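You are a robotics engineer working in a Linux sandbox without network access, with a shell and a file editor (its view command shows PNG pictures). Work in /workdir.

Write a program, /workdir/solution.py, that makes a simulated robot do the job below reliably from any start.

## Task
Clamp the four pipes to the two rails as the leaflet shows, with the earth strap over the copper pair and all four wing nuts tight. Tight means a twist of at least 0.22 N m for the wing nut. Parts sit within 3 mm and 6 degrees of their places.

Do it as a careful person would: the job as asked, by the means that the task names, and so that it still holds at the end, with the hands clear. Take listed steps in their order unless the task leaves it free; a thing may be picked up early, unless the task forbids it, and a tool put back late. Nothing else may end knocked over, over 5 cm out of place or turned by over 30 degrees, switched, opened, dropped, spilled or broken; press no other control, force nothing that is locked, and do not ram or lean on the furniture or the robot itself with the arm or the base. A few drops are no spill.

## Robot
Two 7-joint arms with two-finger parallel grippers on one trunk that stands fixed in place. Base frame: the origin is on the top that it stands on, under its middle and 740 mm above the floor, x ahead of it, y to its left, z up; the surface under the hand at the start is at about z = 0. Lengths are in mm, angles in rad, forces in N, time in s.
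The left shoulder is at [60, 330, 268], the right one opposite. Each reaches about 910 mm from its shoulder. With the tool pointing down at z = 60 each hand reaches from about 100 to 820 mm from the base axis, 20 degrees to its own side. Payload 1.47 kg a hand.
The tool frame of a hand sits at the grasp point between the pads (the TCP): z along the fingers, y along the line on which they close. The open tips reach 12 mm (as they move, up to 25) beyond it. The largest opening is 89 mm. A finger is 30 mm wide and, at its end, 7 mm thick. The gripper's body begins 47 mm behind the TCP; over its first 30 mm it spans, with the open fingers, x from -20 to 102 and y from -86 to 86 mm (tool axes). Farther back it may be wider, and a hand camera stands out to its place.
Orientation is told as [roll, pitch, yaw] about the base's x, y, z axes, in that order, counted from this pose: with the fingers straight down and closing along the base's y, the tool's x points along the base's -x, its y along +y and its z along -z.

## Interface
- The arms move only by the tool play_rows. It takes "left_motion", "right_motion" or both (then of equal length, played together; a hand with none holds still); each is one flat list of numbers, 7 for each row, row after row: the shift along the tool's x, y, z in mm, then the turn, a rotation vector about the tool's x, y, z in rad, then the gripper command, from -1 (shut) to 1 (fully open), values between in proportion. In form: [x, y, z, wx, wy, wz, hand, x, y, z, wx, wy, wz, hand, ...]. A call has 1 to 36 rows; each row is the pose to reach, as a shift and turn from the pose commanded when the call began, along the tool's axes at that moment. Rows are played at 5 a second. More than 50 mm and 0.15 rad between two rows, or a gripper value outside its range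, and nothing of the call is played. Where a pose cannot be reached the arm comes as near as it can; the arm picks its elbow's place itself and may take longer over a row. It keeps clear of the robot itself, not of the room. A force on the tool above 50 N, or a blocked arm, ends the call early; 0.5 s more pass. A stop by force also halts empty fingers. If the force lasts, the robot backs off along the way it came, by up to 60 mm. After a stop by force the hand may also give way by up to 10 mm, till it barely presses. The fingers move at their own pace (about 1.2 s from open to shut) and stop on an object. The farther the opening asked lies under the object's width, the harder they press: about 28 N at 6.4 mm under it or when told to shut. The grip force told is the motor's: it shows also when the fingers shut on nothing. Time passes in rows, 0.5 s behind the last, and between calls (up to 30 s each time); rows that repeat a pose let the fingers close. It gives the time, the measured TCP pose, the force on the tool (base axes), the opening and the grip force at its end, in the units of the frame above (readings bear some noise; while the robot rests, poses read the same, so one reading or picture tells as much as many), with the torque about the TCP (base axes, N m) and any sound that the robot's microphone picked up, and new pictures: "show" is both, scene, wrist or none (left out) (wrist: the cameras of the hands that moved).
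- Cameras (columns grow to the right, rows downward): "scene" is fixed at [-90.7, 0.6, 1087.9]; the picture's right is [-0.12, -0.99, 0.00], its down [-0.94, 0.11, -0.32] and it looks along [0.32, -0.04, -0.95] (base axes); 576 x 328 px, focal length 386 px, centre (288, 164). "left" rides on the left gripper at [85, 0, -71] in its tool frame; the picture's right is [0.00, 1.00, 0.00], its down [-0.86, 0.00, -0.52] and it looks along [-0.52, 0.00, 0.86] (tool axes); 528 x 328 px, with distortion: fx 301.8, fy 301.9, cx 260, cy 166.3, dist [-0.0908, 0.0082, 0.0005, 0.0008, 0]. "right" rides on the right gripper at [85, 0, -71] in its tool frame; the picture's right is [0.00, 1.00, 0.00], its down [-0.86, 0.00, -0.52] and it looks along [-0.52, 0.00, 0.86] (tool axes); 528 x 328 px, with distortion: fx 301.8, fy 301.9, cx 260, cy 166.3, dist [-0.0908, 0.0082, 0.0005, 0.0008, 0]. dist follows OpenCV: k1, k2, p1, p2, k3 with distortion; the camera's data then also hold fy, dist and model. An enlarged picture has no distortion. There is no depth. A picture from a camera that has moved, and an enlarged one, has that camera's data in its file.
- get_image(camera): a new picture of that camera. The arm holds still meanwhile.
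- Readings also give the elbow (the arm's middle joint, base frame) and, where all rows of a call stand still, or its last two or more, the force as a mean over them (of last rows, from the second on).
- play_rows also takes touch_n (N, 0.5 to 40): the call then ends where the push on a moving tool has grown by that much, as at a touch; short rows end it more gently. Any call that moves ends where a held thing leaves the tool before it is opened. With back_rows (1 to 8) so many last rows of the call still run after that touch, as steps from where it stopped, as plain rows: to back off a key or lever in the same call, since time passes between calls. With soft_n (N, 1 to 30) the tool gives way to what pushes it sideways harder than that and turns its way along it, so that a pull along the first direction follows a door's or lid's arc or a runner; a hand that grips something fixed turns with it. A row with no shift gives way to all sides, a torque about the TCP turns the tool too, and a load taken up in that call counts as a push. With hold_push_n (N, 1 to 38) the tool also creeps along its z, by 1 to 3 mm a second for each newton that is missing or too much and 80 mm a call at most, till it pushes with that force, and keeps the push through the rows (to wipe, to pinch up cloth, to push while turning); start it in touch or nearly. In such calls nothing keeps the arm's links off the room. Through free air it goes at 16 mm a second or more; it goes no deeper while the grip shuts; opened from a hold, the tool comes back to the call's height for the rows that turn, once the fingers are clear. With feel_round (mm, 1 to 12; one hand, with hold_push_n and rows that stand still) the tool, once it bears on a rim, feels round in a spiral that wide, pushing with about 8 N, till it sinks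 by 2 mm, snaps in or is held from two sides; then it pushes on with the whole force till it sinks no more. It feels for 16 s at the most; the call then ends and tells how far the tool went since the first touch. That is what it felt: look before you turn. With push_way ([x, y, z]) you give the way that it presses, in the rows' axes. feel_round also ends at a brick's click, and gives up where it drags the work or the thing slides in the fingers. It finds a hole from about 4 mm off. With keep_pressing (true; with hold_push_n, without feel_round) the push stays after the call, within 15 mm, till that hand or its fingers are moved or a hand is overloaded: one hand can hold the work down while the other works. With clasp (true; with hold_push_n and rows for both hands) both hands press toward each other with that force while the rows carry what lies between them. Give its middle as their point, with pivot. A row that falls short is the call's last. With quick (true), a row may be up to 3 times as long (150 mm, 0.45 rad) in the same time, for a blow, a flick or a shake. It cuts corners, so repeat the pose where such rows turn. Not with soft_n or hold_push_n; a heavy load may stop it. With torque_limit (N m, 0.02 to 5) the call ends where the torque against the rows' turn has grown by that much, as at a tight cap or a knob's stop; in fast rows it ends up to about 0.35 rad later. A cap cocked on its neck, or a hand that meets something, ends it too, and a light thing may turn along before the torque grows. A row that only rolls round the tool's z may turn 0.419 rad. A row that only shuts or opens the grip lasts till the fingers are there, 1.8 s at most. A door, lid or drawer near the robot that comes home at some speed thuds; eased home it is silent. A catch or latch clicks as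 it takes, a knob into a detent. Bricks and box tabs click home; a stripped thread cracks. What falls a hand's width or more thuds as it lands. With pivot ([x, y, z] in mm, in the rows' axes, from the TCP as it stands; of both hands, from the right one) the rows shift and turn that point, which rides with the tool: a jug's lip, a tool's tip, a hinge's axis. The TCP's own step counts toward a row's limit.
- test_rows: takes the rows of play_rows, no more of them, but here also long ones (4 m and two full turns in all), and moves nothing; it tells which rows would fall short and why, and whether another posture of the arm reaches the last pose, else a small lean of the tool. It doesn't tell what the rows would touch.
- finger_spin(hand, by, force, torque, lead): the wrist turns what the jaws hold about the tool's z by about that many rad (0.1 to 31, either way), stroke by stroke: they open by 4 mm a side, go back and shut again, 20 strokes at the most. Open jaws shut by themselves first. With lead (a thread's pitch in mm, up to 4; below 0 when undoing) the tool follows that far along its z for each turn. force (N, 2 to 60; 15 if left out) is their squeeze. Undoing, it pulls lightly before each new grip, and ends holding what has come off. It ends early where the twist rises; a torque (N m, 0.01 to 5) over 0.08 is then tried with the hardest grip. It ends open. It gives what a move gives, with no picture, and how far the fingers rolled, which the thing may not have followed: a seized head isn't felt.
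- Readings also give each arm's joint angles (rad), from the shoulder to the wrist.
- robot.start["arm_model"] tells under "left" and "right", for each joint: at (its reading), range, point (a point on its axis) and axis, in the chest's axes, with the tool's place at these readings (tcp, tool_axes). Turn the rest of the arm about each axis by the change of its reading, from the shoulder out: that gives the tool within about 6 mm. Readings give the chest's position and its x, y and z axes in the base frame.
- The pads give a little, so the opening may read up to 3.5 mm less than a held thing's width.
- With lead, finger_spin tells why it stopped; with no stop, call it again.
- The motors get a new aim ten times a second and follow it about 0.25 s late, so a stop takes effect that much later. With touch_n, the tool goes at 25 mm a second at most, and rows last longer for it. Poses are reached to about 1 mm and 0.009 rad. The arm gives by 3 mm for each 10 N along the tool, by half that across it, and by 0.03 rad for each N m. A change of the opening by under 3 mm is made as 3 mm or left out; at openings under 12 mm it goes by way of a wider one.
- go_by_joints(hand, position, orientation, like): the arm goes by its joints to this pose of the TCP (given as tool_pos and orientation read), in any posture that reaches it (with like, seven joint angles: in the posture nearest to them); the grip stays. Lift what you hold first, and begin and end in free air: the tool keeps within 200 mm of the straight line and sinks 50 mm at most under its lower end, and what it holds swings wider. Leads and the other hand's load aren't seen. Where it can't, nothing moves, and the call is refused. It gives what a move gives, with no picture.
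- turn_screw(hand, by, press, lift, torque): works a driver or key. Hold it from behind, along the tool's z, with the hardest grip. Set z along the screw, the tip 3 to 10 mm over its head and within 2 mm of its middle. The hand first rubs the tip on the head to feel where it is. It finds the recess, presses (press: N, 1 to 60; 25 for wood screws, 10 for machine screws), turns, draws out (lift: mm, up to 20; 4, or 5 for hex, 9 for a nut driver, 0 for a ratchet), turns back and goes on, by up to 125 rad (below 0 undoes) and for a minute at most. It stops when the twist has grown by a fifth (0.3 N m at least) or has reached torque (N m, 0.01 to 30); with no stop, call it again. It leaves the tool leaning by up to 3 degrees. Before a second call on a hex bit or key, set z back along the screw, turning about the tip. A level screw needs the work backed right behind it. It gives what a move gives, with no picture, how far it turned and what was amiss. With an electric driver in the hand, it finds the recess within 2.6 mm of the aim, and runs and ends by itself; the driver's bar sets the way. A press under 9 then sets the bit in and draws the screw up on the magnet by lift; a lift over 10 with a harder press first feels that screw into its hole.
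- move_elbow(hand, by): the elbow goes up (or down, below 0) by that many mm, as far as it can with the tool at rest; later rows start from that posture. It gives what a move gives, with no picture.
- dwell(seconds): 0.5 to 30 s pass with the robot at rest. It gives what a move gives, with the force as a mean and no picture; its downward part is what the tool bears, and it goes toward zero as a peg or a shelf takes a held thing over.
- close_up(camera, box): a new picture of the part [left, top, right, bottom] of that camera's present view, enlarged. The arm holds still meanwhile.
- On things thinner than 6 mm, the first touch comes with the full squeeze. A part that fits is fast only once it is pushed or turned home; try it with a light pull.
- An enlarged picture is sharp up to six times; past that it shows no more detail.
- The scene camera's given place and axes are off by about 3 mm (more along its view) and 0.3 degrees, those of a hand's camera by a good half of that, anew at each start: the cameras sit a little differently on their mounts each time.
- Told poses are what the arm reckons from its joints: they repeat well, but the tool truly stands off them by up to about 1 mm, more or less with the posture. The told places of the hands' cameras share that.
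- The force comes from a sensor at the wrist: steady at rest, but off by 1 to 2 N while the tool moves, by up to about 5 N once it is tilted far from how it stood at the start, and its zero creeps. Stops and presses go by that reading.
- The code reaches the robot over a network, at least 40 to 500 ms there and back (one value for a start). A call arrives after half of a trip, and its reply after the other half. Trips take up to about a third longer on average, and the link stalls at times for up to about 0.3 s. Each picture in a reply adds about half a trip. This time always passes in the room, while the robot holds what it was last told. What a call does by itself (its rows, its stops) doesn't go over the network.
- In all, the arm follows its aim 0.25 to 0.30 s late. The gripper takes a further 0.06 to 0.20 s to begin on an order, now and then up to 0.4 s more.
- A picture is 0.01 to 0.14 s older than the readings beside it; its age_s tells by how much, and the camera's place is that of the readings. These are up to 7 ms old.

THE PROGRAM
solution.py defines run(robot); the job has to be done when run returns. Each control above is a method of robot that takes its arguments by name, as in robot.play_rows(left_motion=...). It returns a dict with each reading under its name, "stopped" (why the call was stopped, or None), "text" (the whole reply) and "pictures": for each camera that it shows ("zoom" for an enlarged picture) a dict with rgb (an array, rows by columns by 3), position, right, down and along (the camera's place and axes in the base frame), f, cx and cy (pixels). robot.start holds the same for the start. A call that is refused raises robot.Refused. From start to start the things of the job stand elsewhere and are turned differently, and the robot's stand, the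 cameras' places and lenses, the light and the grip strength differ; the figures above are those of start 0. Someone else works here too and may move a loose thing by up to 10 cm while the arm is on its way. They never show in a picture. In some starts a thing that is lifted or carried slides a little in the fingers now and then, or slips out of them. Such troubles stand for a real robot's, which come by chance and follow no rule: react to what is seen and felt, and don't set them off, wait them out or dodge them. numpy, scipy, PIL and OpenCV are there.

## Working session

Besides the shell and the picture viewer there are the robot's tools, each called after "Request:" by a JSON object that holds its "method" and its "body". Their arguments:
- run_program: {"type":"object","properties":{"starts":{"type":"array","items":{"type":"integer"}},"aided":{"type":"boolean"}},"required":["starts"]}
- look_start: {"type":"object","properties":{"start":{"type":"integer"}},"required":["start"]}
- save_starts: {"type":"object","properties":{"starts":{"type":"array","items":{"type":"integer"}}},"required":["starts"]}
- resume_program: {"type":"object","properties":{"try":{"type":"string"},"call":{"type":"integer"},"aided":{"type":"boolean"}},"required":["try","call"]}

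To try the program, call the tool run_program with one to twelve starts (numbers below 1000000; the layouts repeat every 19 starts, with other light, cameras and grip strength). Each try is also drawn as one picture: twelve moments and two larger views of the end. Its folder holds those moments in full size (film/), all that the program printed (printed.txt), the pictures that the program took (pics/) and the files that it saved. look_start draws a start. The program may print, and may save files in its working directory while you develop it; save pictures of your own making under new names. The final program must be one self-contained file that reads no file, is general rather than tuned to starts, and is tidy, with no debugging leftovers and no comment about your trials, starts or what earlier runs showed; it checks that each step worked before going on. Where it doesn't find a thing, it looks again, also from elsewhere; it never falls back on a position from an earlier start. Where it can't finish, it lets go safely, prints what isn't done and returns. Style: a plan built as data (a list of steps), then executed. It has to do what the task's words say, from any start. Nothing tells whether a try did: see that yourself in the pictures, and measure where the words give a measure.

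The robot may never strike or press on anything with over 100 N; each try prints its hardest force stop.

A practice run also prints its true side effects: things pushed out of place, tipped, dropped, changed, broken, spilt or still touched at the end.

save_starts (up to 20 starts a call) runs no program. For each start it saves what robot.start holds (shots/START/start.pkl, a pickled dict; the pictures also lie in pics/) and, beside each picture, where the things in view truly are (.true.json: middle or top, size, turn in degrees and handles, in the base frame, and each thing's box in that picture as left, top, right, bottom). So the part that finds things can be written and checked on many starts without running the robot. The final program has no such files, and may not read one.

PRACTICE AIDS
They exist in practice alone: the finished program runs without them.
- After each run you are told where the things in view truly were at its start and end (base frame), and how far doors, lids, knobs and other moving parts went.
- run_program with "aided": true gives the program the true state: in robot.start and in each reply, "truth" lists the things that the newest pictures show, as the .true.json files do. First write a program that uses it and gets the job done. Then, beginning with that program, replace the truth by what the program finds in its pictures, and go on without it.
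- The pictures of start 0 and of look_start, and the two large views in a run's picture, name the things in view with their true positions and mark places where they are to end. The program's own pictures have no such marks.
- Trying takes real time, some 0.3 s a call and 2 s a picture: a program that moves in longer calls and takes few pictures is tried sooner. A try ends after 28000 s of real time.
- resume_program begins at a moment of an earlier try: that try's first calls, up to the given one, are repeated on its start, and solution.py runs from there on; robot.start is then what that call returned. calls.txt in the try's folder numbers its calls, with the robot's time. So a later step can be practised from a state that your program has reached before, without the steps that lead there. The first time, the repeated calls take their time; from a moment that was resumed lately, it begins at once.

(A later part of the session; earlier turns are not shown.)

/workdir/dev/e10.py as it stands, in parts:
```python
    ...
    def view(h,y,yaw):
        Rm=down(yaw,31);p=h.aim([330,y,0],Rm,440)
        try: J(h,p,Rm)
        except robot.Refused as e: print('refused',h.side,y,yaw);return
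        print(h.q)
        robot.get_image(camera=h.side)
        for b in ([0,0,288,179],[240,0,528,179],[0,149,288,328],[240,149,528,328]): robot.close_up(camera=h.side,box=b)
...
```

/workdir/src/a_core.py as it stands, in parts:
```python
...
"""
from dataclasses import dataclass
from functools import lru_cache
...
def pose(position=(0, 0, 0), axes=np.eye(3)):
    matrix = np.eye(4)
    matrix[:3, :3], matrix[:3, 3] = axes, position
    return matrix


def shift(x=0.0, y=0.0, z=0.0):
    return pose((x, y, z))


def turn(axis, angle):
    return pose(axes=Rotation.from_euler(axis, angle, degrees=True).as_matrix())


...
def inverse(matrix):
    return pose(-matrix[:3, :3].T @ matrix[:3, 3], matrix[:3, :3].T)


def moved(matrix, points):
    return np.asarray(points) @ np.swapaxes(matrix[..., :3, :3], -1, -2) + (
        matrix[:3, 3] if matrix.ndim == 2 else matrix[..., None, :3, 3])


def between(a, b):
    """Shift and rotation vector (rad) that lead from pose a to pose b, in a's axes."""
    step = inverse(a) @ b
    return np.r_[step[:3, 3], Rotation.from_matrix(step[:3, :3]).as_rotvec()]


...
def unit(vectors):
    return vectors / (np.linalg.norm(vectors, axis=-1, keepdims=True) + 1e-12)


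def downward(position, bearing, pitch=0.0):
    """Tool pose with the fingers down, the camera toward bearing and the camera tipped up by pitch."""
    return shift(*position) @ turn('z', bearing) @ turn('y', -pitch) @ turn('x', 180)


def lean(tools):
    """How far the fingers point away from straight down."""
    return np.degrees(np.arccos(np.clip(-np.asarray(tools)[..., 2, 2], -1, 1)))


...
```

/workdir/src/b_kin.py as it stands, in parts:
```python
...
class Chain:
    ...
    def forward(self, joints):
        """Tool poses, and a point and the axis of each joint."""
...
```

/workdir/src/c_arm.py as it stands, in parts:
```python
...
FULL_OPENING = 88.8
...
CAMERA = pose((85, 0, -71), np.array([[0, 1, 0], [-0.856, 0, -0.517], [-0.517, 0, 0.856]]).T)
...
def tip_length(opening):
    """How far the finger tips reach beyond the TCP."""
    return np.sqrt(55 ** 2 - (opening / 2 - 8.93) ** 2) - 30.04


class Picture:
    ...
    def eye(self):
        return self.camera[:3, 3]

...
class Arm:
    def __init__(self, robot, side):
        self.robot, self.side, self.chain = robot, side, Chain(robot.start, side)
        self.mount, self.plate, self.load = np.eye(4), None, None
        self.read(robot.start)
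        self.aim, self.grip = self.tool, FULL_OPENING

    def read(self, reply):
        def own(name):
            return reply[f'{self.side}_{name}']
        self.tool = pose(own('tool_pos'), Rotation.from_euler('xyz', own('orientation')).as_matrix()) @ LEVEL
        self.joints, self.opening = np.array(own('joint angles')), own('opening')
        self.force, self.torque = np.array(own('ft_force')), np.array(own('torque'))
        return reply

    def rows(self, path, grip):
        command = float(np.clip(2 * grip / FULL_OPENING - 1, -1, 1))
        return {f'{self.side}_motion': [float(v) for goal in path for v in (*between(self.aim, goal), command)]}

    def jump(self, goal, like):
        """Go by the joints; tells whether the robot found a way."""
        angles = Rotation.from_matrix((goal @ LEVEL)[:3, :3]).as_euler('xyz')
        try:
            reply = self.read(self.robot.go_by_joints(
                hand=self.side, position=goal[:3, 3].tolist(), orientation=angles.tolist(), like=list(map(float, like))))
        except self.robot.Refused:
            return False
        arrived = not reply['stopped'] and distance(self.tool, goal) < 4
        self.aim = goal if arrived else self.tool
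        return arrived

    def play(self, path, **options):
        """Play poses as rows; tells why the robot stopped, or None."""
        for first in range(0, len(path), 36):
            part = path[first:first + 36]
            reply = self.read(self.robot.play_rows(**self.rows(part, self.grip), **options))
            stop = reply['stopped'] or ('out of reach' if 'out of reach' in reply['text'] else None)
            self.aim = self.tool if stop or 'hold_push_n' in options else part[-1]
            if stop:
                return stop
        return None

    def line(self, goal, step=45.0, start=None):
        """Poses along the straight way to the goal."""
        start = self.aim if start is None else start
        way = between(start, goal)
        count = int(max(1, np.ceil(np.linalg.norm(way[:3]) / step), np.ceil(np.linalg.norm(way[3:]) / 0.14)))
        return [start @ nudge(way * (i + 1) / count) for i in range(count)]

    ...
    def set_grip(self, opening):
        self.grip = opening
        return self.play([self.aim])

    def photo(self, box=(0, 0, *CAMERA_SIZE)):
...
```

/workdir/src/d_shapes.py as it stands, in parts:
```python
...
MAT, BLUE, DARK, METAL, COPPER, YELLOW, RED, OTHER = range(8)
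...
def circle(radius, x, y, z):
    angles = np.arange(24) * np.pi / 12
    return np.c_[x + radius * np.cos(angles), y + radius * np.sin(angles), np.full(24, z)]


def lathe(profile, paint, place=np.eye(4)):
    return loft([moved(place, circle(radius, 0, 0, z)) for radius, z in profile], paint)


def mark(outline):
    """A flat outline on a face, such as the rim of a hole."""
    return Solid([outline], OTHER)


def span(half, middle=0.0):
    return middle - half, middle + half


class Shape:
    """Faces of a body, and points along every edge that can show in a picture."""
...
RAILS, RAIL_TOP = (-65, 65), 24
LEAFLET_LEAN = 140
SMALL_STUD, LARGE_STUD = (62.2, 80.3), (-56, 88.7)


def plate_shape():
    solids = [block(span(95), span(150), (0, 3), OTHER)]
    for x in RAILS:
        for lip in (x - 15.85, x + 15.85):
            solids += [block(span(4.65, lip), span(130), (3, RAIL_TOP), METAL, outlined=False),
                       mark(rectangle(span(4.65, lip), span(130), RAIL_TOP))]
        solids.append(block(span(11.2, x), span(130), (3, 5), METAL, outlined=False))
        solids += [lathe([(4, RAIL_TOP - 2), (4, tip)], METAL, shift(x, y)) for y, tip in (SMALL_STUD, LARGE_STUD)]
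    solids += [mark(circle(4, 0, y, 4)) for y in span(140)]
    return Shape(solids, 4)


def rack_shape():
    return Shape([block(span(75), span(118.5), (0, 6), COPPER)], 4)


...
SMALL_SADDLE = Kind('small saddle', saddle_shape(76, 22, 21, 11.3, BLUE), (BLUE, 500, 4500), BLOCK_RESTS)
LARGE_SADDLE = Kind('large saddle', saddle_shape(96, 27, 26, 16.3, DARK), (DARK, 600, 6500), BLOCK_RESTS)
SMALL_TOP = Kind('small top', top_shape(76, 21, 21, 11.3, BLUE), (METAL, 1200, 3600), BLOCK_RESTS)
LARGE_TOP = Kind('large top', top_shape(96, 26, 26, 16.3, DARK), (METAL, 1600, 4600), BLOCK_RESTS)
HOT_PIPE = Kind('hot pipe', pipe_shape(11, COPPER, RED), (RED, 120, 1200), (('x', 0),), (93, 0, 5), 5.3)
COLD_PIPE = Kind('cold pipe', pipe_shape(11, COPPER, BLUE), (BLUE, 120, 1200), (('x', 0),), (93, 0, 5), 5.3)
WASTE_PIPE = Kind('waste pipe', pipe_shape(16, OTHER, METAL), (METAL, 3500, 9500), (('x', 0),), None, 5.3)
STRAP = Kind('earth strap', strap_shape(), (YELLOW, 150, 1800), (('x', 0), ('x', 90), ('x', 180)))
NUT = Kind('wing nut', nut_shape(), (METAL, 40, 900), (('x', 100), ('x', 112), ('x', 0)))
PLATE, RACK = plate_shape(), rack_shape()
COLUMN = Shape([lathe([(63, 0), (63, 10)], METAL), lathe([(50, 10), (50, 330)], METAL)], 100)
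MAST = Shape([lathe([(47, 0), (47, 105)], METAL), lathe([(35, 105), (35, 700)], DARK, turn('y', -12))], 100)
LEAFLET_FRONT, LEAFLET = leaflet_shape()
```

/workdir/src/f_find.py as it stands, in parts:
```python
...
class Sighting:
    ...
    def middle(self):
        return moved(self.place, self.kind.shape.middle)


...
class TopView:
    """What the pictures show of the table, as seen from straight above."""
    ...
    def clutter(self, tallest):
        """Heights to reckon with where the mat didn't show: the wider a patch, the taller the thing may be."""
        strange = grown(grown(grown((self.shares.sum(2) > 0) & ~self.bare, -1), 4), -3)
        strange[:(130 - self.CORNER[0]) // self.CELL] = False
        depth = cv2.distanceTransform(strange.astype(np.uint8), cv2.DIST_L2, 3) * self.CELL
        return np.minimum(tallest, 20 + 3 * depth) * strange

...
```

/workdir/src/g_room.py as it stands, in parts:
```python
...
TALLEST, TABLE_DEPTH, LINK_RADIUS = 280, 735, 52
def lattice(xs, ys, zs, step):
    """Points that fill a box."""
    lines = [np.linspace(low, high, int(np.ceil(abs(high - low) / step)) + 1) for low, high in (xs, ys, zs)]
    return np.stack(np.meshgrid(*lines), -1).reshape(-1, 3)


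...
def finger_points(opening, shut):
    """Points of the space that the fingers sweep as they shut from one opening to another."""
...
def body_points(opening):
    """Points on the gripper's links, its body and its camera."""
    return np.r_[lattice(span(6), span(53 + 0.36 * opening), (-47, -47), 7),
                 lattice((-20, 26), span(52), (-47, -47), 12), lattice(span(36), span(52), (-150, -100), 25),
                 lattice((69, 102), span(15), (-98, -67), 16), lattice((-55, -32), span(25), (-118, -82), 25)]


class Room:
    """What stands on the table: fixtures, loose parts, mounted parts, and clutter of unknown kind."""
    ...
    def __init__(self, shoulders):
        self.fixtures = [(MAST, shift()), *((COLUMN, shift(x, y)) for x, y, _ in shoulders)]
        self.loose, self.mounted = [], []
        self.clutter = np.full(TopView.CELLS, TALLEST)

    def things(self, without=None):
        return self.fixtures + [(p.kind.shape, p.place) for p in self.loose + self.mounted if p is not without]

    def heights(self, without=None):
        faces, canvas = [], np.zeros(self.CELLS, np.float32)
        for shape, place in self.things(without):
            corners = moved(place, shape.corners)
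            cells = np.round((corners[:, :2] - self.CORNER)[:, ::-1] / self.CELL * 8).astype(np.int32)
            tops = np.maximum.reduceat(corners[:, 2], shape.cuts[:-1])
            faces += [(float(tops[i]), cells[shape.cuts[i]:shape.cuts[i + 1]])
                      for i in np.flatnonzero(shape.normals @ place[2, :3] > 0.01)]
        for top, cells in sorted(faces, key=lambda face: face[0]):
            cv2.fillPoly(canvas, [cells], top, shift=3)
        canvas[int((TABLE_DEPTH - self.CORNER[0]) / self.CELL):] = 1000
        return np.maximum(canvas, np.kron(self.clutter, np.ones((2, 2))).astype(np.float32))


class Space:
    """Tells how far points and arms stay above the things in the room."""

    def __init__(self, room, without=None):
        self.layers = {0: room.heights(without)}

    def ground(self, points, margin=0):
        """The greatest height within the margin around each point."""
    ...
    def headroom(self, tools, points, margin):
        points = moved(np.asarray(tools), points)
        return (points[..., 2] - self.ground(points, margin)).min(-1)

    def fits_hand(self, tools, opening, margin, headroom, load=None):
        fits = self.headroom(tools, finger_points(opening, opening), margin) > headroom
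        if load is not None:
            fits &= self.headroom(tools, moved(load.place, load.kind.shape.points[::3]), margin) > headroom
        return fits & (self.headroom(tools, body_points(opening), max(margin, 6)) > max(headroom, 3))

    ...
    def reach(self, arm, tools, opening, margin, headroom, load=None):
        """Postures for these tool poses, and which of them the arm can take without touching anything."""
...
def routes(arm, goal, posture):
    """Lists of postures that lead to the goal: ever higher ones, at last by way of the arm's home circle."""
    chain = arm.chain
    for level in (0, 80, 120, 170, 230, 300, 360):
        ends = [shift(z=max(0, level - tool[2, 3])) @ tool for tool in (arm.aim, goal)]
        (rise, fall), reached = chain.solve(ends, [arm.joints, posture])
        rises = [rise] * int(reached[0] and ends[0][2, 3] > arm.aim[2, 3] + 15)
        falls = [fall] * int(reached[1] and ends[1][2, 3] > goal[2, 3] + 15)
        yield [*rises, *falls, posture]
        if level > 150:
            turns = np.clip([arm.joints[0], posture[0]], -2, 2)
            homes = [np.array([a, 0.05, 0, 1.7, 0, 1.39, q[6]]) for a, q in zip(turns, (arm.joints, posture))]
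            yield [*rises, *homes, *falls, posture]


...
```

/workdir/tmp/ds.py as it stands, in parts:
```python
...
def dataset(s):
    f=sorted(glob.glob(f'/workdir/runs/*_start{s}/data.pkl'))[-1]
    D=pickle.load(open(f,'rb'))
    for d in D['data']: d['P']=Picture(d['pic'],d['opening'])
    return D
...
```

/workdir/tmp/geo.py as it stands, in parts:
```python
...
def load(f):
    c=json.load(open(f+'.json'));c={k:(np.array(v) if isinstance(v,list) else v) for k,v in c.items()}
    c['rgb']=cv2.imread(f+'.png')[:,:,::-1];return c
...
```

```bash
cd /workdir; python3 - <<'E'
def sub(f,a,b,n=1):
    s=open(f).read(); assert a in s,(f,a); open(f,'w').write(s.replace(a,b) if n==0 else s.replace(a,b,n))
s=open('src/c_arm.py').read()
a=s.index('    def rows(self');b=s.index('    def jump(')
s=s[:a]+'''    def rows(self, path, grips):
        rows = np.c_[[between(self.aim, goal) for goal in path], np.clip(2 * np.array(grips) / FULL_OPENING - 1, -1, 1)]
        for last, row in zip(rows, rows[1:]):
            if last[3:6] @ row[3:6] < -4:
                row[3:6] -= 2 * np.pi * unit(row[3:6])
        return {f'{self.side}_motion': rows.ravel().tolist()}

    def can(self, path):
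        """Whether the arm can follow the poses without meeting its limits or the robot itself."""
        return 'every row is in reach' in self.robot.test_rows(**self.rows(path, [self.grip] * len(path)))['text']

'''+s[b:]
a=s.index('    def play(self');b=s.index('    def line(')
s=s[:a]+'''    def play(self, path, grips=None, **options):
        """Play poses as rows; tells why the robot stopped, or None."""
        grips = grips or [self.grip] * len(path)
        self.grip = grips[-1]
        for first in range(0, len(path), 36):
            part = slice(first, first + 36)
            reply = self.read(self.robot.play_rows(**self.rows(path[part], grips[part]), **options))
            stop = reply['stopped'] or ('out of reach' if 'out of reach' in reply['text'] else None)
            self.aim = self.tool if stop or 'hold_push_n' in options else path[part][-1]
            if stop:
                return stop
        return None

'''+s[b:]
s=s.replace('''        self.grip = opening
        return self.play([self.aim])
''','''        return self.play([self.aim], [opening])
''')
s=s.replace('''        self.mount, self.plate, self.load = np.eye(4), None, None
''','''        self.mount, self.load = np.eye(4), None
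        x, y, _ = self.chain.shoulder
        self.parking = downward((x + 70, y + np.sign(y) * 370, 380), np.sign(y) * 79)
''')
s=s.replace('''    def rows(self''','''    def radius(self, point):
        return float(np.linalg.norm(point[:2] - self.chain.shoulder[:2]))

    def rows(self''')
open('src/c_arm.py','w').write(s)
sub('src/a_core.py','''def turn(axis, angle):
''','''@lru_cache(2048)
def turn(axis, angle):
''')
sub('src/a_core.py','''def lean(tools)''','''def raised(matrix, height):
    return shift(z=height) @ matrix


def lean(tools)''')
sub('src/g_room.py',"shift(z=max(0, level - tool[2, 3])) @ tool","raised(tool, max(0, level - tool[2, 3]))")
sub('src/g_room.py','''    def heights(self''','''    def space(self, without=None):
        key = [(shape, place.tobytes()) for shape, place in self.things(without)], self.clutter.sum()
        if key != self.key:
            self.key, self.last_space = key, Space(self.heights(without))
        return self.last_space

    def heights(self''')
sub('src/g_room.py','''        self.clutter = np.full(TopView.CELLS, TALLEST)
''','''        self.clutter = np.full(TopView.CELLS, TALLEST)
        self.key = self.last_space = None
''')
sub('src/g_room.py','''    def __init__(self, room, without=None):
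        self.layers = {0: room.heights(without)}''','''    def __init__(self, heights):
        self.layers = {0: heights}''')
sub('src/g_room.py','def heights(self, without=None)','def heights(self, without)')
sub('src/d_shapes.py','''SMALL_STUD, LARGE_STUD = (62.2, 80.3), (-56, 88.7)
''','''SMALL_STUD, LARGE_STUD = (62.2, 80.3), (-56, 88.7)
STUD_TIPS = [(x, y, tip) for y, tip in (SMALL_STUD, LARGE_STUD) for x in RAILS]
''')
sub('src/d_shapes.py','''        solids += [lathe([(4, RAIL_TOP - 2), (4, tip)], METAL, shift(x, y)) for y, tip in (SMALL_STUD, LARGE_STUD)]
    solids += [mark(circle(4, 0, y, 4)) for y in span(140)]
    return Shape(solids, 4)
''','''    return Shape([*solids, *stud_solids(STUD_TIPS), *(mark(circle(4, 0, y, 4)) for y in span(140))], 4)
''')
sub('src/d_shapes.py','''def plate_shape():''','''def stud_solids(tips):
    return [lathe([(4, RAIL_TOP - 2), (4, z)], METAL, shift(x, y)) for x, y, z in tips]


def plate_shape():''')
sub('src/d_shapes.py','''PLATE, RACK = plate_shape(), rack_shape()
''','''PLATE, RACK, STUDS = plate_shape(), rack_shape(), Shape(stud_solids(STUD_TIPS), 2)
STUD_END = Shape([lathe([(4, -9), (4, 0)], METAL)], 1)
''')
E
cat > src/h_grasp.py <<'E'
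# ---------------------------------------------------------------------------------------------
# Choosing grasps and places to put things down
# ---------------------------------------------------------------------------------------------


@dataclass(eq=False)
class Grip:
    """A way to pinch a part, in the part's axes.

    The finger tips go as far as bite below its top; at least overlap of the pads must bear on it.
    """
    across: tuple
    width: float
    bite: float
    overlap: float
    spare: float = 16
    slides: tuple = (0,)
    centre: tuple = None
    cost: float = 0.0

    @property
    def opening(self):
        return min(FULL_OPENING, self.width + self.spare)


def block_grips(kind, bite):
    length, width, height = kind.shape.high - kind.shape.low
    grips = [Grip((0, 1, 0), width, bite, 7, slides=(0, 16, -16)), Grip((0, 0, 1), height, 14, 7)]
    return grips + [Grip((1, 0, 0), length, bite, 7, cost=2.5)] * int(length < 80)


def pipe_grips(radius):
    return [Grip((0, 1, 0), 2 * radius, radius + 6, 5, spare=9, slides=(0, 20, -20))]


WING_FLATS = Grip((0, 1, 0), 4, 9.5, 7, spare=20)
WING_TIPS = Grip((1, 0, 0), 39, 17, 2.5, spare=9, slides=(0, 7, -7), centre=(0, 0, 19.5))
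GRIPS = {
    SMALL_SADDLE: block_grips(SMALL_SADDLE, 14), LARGE_SADDLE: block_grips(LARGE_SADDLE, 16),
    SMALL_TOP: block_grips(SMALL_TOP, 9.5), LARGE_TOP: block_grips(LARGE_TOP, 10),
    HOT_PIPE: pipe_grips(11), COLD_PIPE: pipe_grips(11), WASTE_PIPE: pipe_grips(16),
    STRAP: [Grip((0, 1, 0), 22, 13, 7, slides=(0, 10, -10)), Grip((0, 0, 1), 10, 13, 7, centre=(0, 0, 15))],
    NUT: [WING_FLATS, WING_TIPS, Grip((0, 0, 1), 21, 17, 2, spare=10, slides=(0, 5, -5), cost=1),
          *(Grip((side * 0.66, 0, -0.75), 31.7, 17, 2, 9, (0, 7, -7), (-side * 3.3, 0, 11.2), 1.5) for side in (1, -1))]}
PITCHES, ROLLS = (0, 10, -10, 20, -20, 30, -30, 45, -45), (0, 10, -10, 20, -20)
LOOK_RAY = np.array([-np.sin(np.radians(25)), 0, np.cos(np.radians(25))])


@dataclass(eq=False)
class Grasp:
    """The tool's pose at a part, and the part's pose in the tool once the fingers have shut."""
    grip: Grip
    tool: np.ndarray
    held: np.ndarray
    cost: float
    arm: Arm = None
    rest: np.ndarray = None


@dataclass(eq=False)
class Load:
    """What a hand holds, with its pose in the tool."""
    kind: Kind
    place: np.ndarray
    grip: Grip


def look_pose(tool, shape, place):
    """A tool pose, turned like the given one, from which the camera has the whole part in view."""
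    seen = CAMERA[:3, 3] + max(190, 2.7 * shape.radius) * LOOK_RAY
    return pose(moved(place, shape.middle) - tool[:3, :3] @ seen, tool[:3, :3])


def overlaps(tools, part, grip):
    """How far the pads reach over the part, on the side where it is least."""
    points = part.kind.shape.points
    centre = part.kind.shape.middle if grip.centre is None else grip.centre
    depths = []
    for side in (1, -1):
        touched = points[side * (points - centre) @ grip.across > grip.width / 2 - 1.2]
        local = moved(np.linalg.inv(tools) @ part.place, touched)
        depths.append(np.where(np.abs(local[..., 0]) < 14.5, tip_length(grip.width) - local[..., 2], -9).max(1))
    return np.minimum(*depths)


def grasps(space, part):
    """The grasps at which the hand has room, whichever arm takes them."""
    top, found = moved(part.place, part.kind.shape.corners)[:, 2].max(), []
    for grip in GRIPS[part.kind]:
        across = part.place[:3, :3] @ grip.across
        if abs(across[2]) > 0.45:
            continue
        x, y, _ = moved(part.place, part.kind.shape.middle if grip.centre is None else grip.centre)
        pivot = shift(x, y, top - grip.bite / 2) @ turn('z', np.degrees(np.arctan2(across[1], across[0])) + 90)
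        choices = list(product((0, 180), grip.slides, PITCHES, ROLLS))
        deep = shift(z=grip.bite / 2 - tip_length(grip.width))
        square, tools = (np.array([
            pivot @ turn('z', flip) @ shift(slide) @ turn('x', roll * leaning) @ downward((0, 0, 0), 0, pitch) @ deep
            for flip, slide, pitch, roll in choices]) for leaning in (0, 1))
        costs = grip.cost + np.abs(choices) @ (0, 1 / 14, 1 / 12, 1 / 5)
        best = np.full(len(choices), np.inf)
        lifts = np.zeros(len(choices))
        for margin, tightness in ((4, 0), (2, 0.7), (0, 3)):
            lift = np.maximum(0, 0.8 - space.headroom(tools, finger_points(grip.opening, grip.width), margin))
            lifted = np.array([raised(tool, height) for tool, height in zip(tools, lift)])
            overlap = overlaps(lifted, part, grip)
            cost = np.where(overlap >= grip.overlap, costs + tightness + 3 * grip.overlap / overlap.clip(1), np.inf)
            lifts, best = np.where(cost < best, lift, lifts), np.minimum(cost, best)
        found += [Grasp(grip, raised(tools[i], lifts[i]), inverse(raised(square[i], lifts[i])) @ part.place, best[i])
                  for i in np.flatnonzero(np.isfinite(best))]
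    return found


def strain(arm, joints):
    """A cost for postures that are far folded or stretched, or near the end of the wrist's roll."""
    tools = arm.chain.forward(joints)[0]
    radii = np.linalg.norm(moved(tools, [(0, 0, -WRIST_LENGTH)])[:, 0, :2] - arm.chain.shoulder[:2], axis=1)
    return np.interp(radii, (120, 190, 260, 560, 700), (6, 1.5, 0, 0, 2)) + np.interp(abs(joints[:, 6]), (1.6, 3), (0, 1))


def within_reach(arm, space, part, options):
    """Those of the grasps that this arm can look at and come to, with the arm's strain in their cost."""
    kept = []
    for grip in {option.grip for option in options}:
        some = [option for option in options if option.grip is grip]
        tools = np.array([option.tool for option in some])
        looks = np.array([look_pose(tool, part.kind.shape, part.place) for tool in tools])
        joints, able = space.reach(arm, tools, grip.opening, 0, 0.5)
        for back in (12, 30, 55):
            able &= space.fits_hand(tools @ shift(z=-back), grip.opening, 0, 0.5)
        able[able] = space.reach(arm, looks[able], grip.opening, 6, 8)[1]
        costs = strain(arm, joints)
        kept += [replace(some[i], arm=arm, cost=some[i].cost + costs[i]) for i in np.flatnonzero(able)]
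    return kept


def righting(part):
    """Turns in which the part may be put down, each with a cost for how far from upright that leaves it."""
    as_it_lies = pose(axes=part.place[:3, :3])
    if part.kind is NUT:
        return [(turn('x', 30), 0), (turn('x', -30), 0), (as_it_lies, 8)]
    if part.place[2, 2] > 0.9 or len(part.kind.rests) == 1:
        return [(np.eye(4), 0)]
    on_end = [(turn('y', 90), 8), (turn('y', -90), 8)] if abs(part.place[2, 0]) < 0.7 and part.kind is not STRAP else []
    return [(np.eye(4), 0), *on_end, (as_it_lies, 16)]


def set_down_pose(load, rest):
    """The tool's pose when the load touches z = 0 in this turn, with its middle over the origin."""
    place = rest @ shift(*-load.kind.shape.middle)
    return raised(place, -moved(place, load.kind.shape.corners)[:, 2].min()) @ inverse(load.place)


def fits_on_table(tool, grip):
    return (lean(tool) < 76 and moved(tool, body_points(grip.opening))[:, 2].min() > 3
            and moved(tool, finger_points(grip.opening, grip.width))[:, 2].min() > -0.5)


def set_down_poses(arm, space, load, rest, user):
    """Tool poses that put the load on a free spot which the user arm reaches well, the best first."""
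    spots = lattice((160, 560), span(720, arm.chain.shoulder[1]), (0, 0), 40)
    spots = spots[(space.ground(spots, load.kind.shape.radius + 36) == 0) & (np.abs(spots[:, 1]) < 1000)]
    costs = np.array([np.interp(user.radius(spot), (150, 300, 520, 700), (9, 0, 0, 4))
                      + np.interp(arm.radius(spot), (150, 300, 520, 700), (5, 0, 0, 2))
                      + np.linalg.norm(spot - arm.aim[:3, 3]) / 400 for spot in spots])
    best = np.argsort(costs)[:30]
    tool = set_down_pose(load, rest)
    tools = np.array([shift(*spots[i]) @ turn('z', yaw) @ tool for i in best for yaw in range(0, 360, 30)])
    joints, able = space.reach(arm, [raised(tool, 6) for tool in tools], load.grip.opening, 12, 3)
    costs = np.repeat(costs[best], 12) + strain(arm, joints) + 0.15 * np.abs(joints - arm.joints).sum(1)
    return [tools[i] for i in np.argsort(costs) if able[i]]
E
sed -i 's/^from dataclasses import dataclass$/from dataclasses import dataclass, replace/' src/a_core.py
cat > tmp/t_gr.py <<'E'
exec(open('/workdir/tmp/ds.py').read())
import time
FX=pickle.load(open('/workdir/tmp/fx.pkl','rb'));SV=pickle.load(open('/workdir/tmp/sv.pkl','rb'))
KN={k.name:k for k in GRIPS}
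class Rb: pass
def setup(s):
    D=dataset(s);rb=Rb();rb.start=D['start'];arms=[Arm(rb,x) for x in ('left','right')]
    room=Room([a.chain.shoulder for a in arms]);room.clutter=SV[s,'c']
    room.fixtures+=[(PLATE,FX[s][0]),(RACK,FX[s][1]),(LEAFLET,FX[s][2])]
    room.loose=[Sighting(KN[n],p,q) for n,p,q in SV[s] if q>.56]
    return arms,room
if __name__=='__main__':
  for s in map(int,sys.argv[1:]):
    arms,room=setup(s)
    for p in room.loose:
        t0=time.time();sp=room.space(p);g=grasps(sp,p);t1=time.time()
        r=[x for a in arms if a.radius(p.middle)<850 for x in within_reach(a,sp,p,g)];r.sort(key=lambda x:x.cost)
        b=r[0] if r else None
        if not b or b.cost>3.5 or p is room.loose[0]: print(s,p.kind.name,p.middle.round(),len(g),len(r),b and (b.arm.side,b.grip.width,round(float(b.cost),1),round(float(lean(b.tool))),round(b.arm.radius(p.middle))),round(t1-t0,2),round(time.time()-t1,2))
E
python3 tmp/t_gr.py 0 1 2 3 4 5 6 7 8 9 10 11 12
```

```text
0 small saddle [ 147. -120.   11.] 204 185 ('left', np.float64(30.0), 1.5, 0, 458) 0.03 0.2
0 small top [  42. -117.   10.] 168 21 ('right', np.float64(30.0), 4.1, 0, 214) 0.03 0.14
0 wing nut [  30. -236.    6.] 182 11 ('left', 39, 5.7, 45, 567) 0.06 0.14
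0 wing nut [ 81. -11.   6.] 78 48 ('left', 31.7, 3.5, 10, 342) 0.07 0.11
1 waste pipe [342. 509.  22.] 258 190 ('left', 32, 1.6, 0, 334) 0.02 0.17
1 wing nut [157. 305.   6.] 192 33 ('right', 21, 4.1, 10, 642) 0.07 0.19
1 earth strap [145. 451.  10.] 186 53 ('left', 22, 4.2, 30, 148) 0.03 0.16
2 waste pipe [340. 570.  22.] 258 219 ('left', 32, 1.6, 0, 369) 0.03 0.17
3 waste pipe [340. 371.  22.] 258 219 ('left', 32, 1.6, 0, 283) 0.03 0.27
3 wing nut [309. 153.   6.] 44 53 ('left', 31.7, 4.8, 10, 306) 0.07 0.17
4 waste pipe [338. 568.  22.] 234 201 ('left', 32, 1.6, 0, 366) 0.02 0.16
4 wing nut [ 79. 222.   6.] 194 34 ('right', 31.7, 4.8, 10, 553) 0.07 0.16
5 waste pipe [343. 466.  22.] 258 192 ('left', 32, 1.6, 0, 314) 0.03 0.23
5 wing nut [ 84. 412.   6.] 70 7 ('left', 21, 6.0, 30, 86) 0.07 0.09
5 wing nut [ 31. 174.   6.] 194 55 ('right', 31.7, 4.5, 20, 505) 0.07 0.2
5 wing nut [ -8. -52.   6.] 0 0 None 0.07 0.0
6 waste pipe [291. 119.  22.] 258 386 ('left', 32, 1.6, 0, 313) 0.03 0.29
6 small top [  66. -456.   10.] 168 38 ('right', np.float64(30.0), 4.5, 30, 126) 0.03 0.15
7 waste pipe [339. 406.  22.] 242 173 ('left', 32, 1.6, 0, 289) 0.03 0.25
7 wing nut [166. 362.   6.] 194 35 ('right', 21, 4.8, 10, 700) 0.08 0.24
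8 cold pipe [337. 153.  17.] 162 255 ('left', 22, 1.9, 0, 328) 0.03 0.21
8 wing nut [  92. -443.    6.] 194 21 ('right', 21, 5.4, 30, 117) 0.07 0.2
8 wing nut [  44. -228.    6.] 194 15 ('right', 21, 5.8, 30, 103) 0.07 0.15
9 waste pipe [339. 567.  22.] 234 201 ('left', 32, 1.6, 0, 366) 0.03 0.17
9 wing nut [128. 248.   6.] 194 40 ('right', 39, 3.5, 20, 582) 0.07 0.19
10 wing nut [127. -59.   6.] 194 237 ('right', 39, 1.0, 0, 279) 0.07 0.21
10 large saddle [ 208. -378.   13.] 238 161 ('right', np.float64(30.0), 3.9, 20, 156) 0.02 0.2
11 waste pipe [342. 569.  22.] 258 221 ('left', 32, 1.6, 0, 370) 0.03 0.18
11 earth strap [198. 351.  10.] 186 108 ('right', 22, 3.5, 10, 694) 0.03 0.19
12 waste pipe [341. 207.  22.] 258 342 ('left', 32, 1.6, 0, 307) 0.03 0.31
12 wing nut [ 174. -304.    6.] 194 80 ('left', 21, 4.0, 10, 644) 0.07 0.26
12 large top [ 116. -435.   13.] 236 70 ('right', np.float64(30.0), 5.2, 45, 118) 0.03 0.15
```

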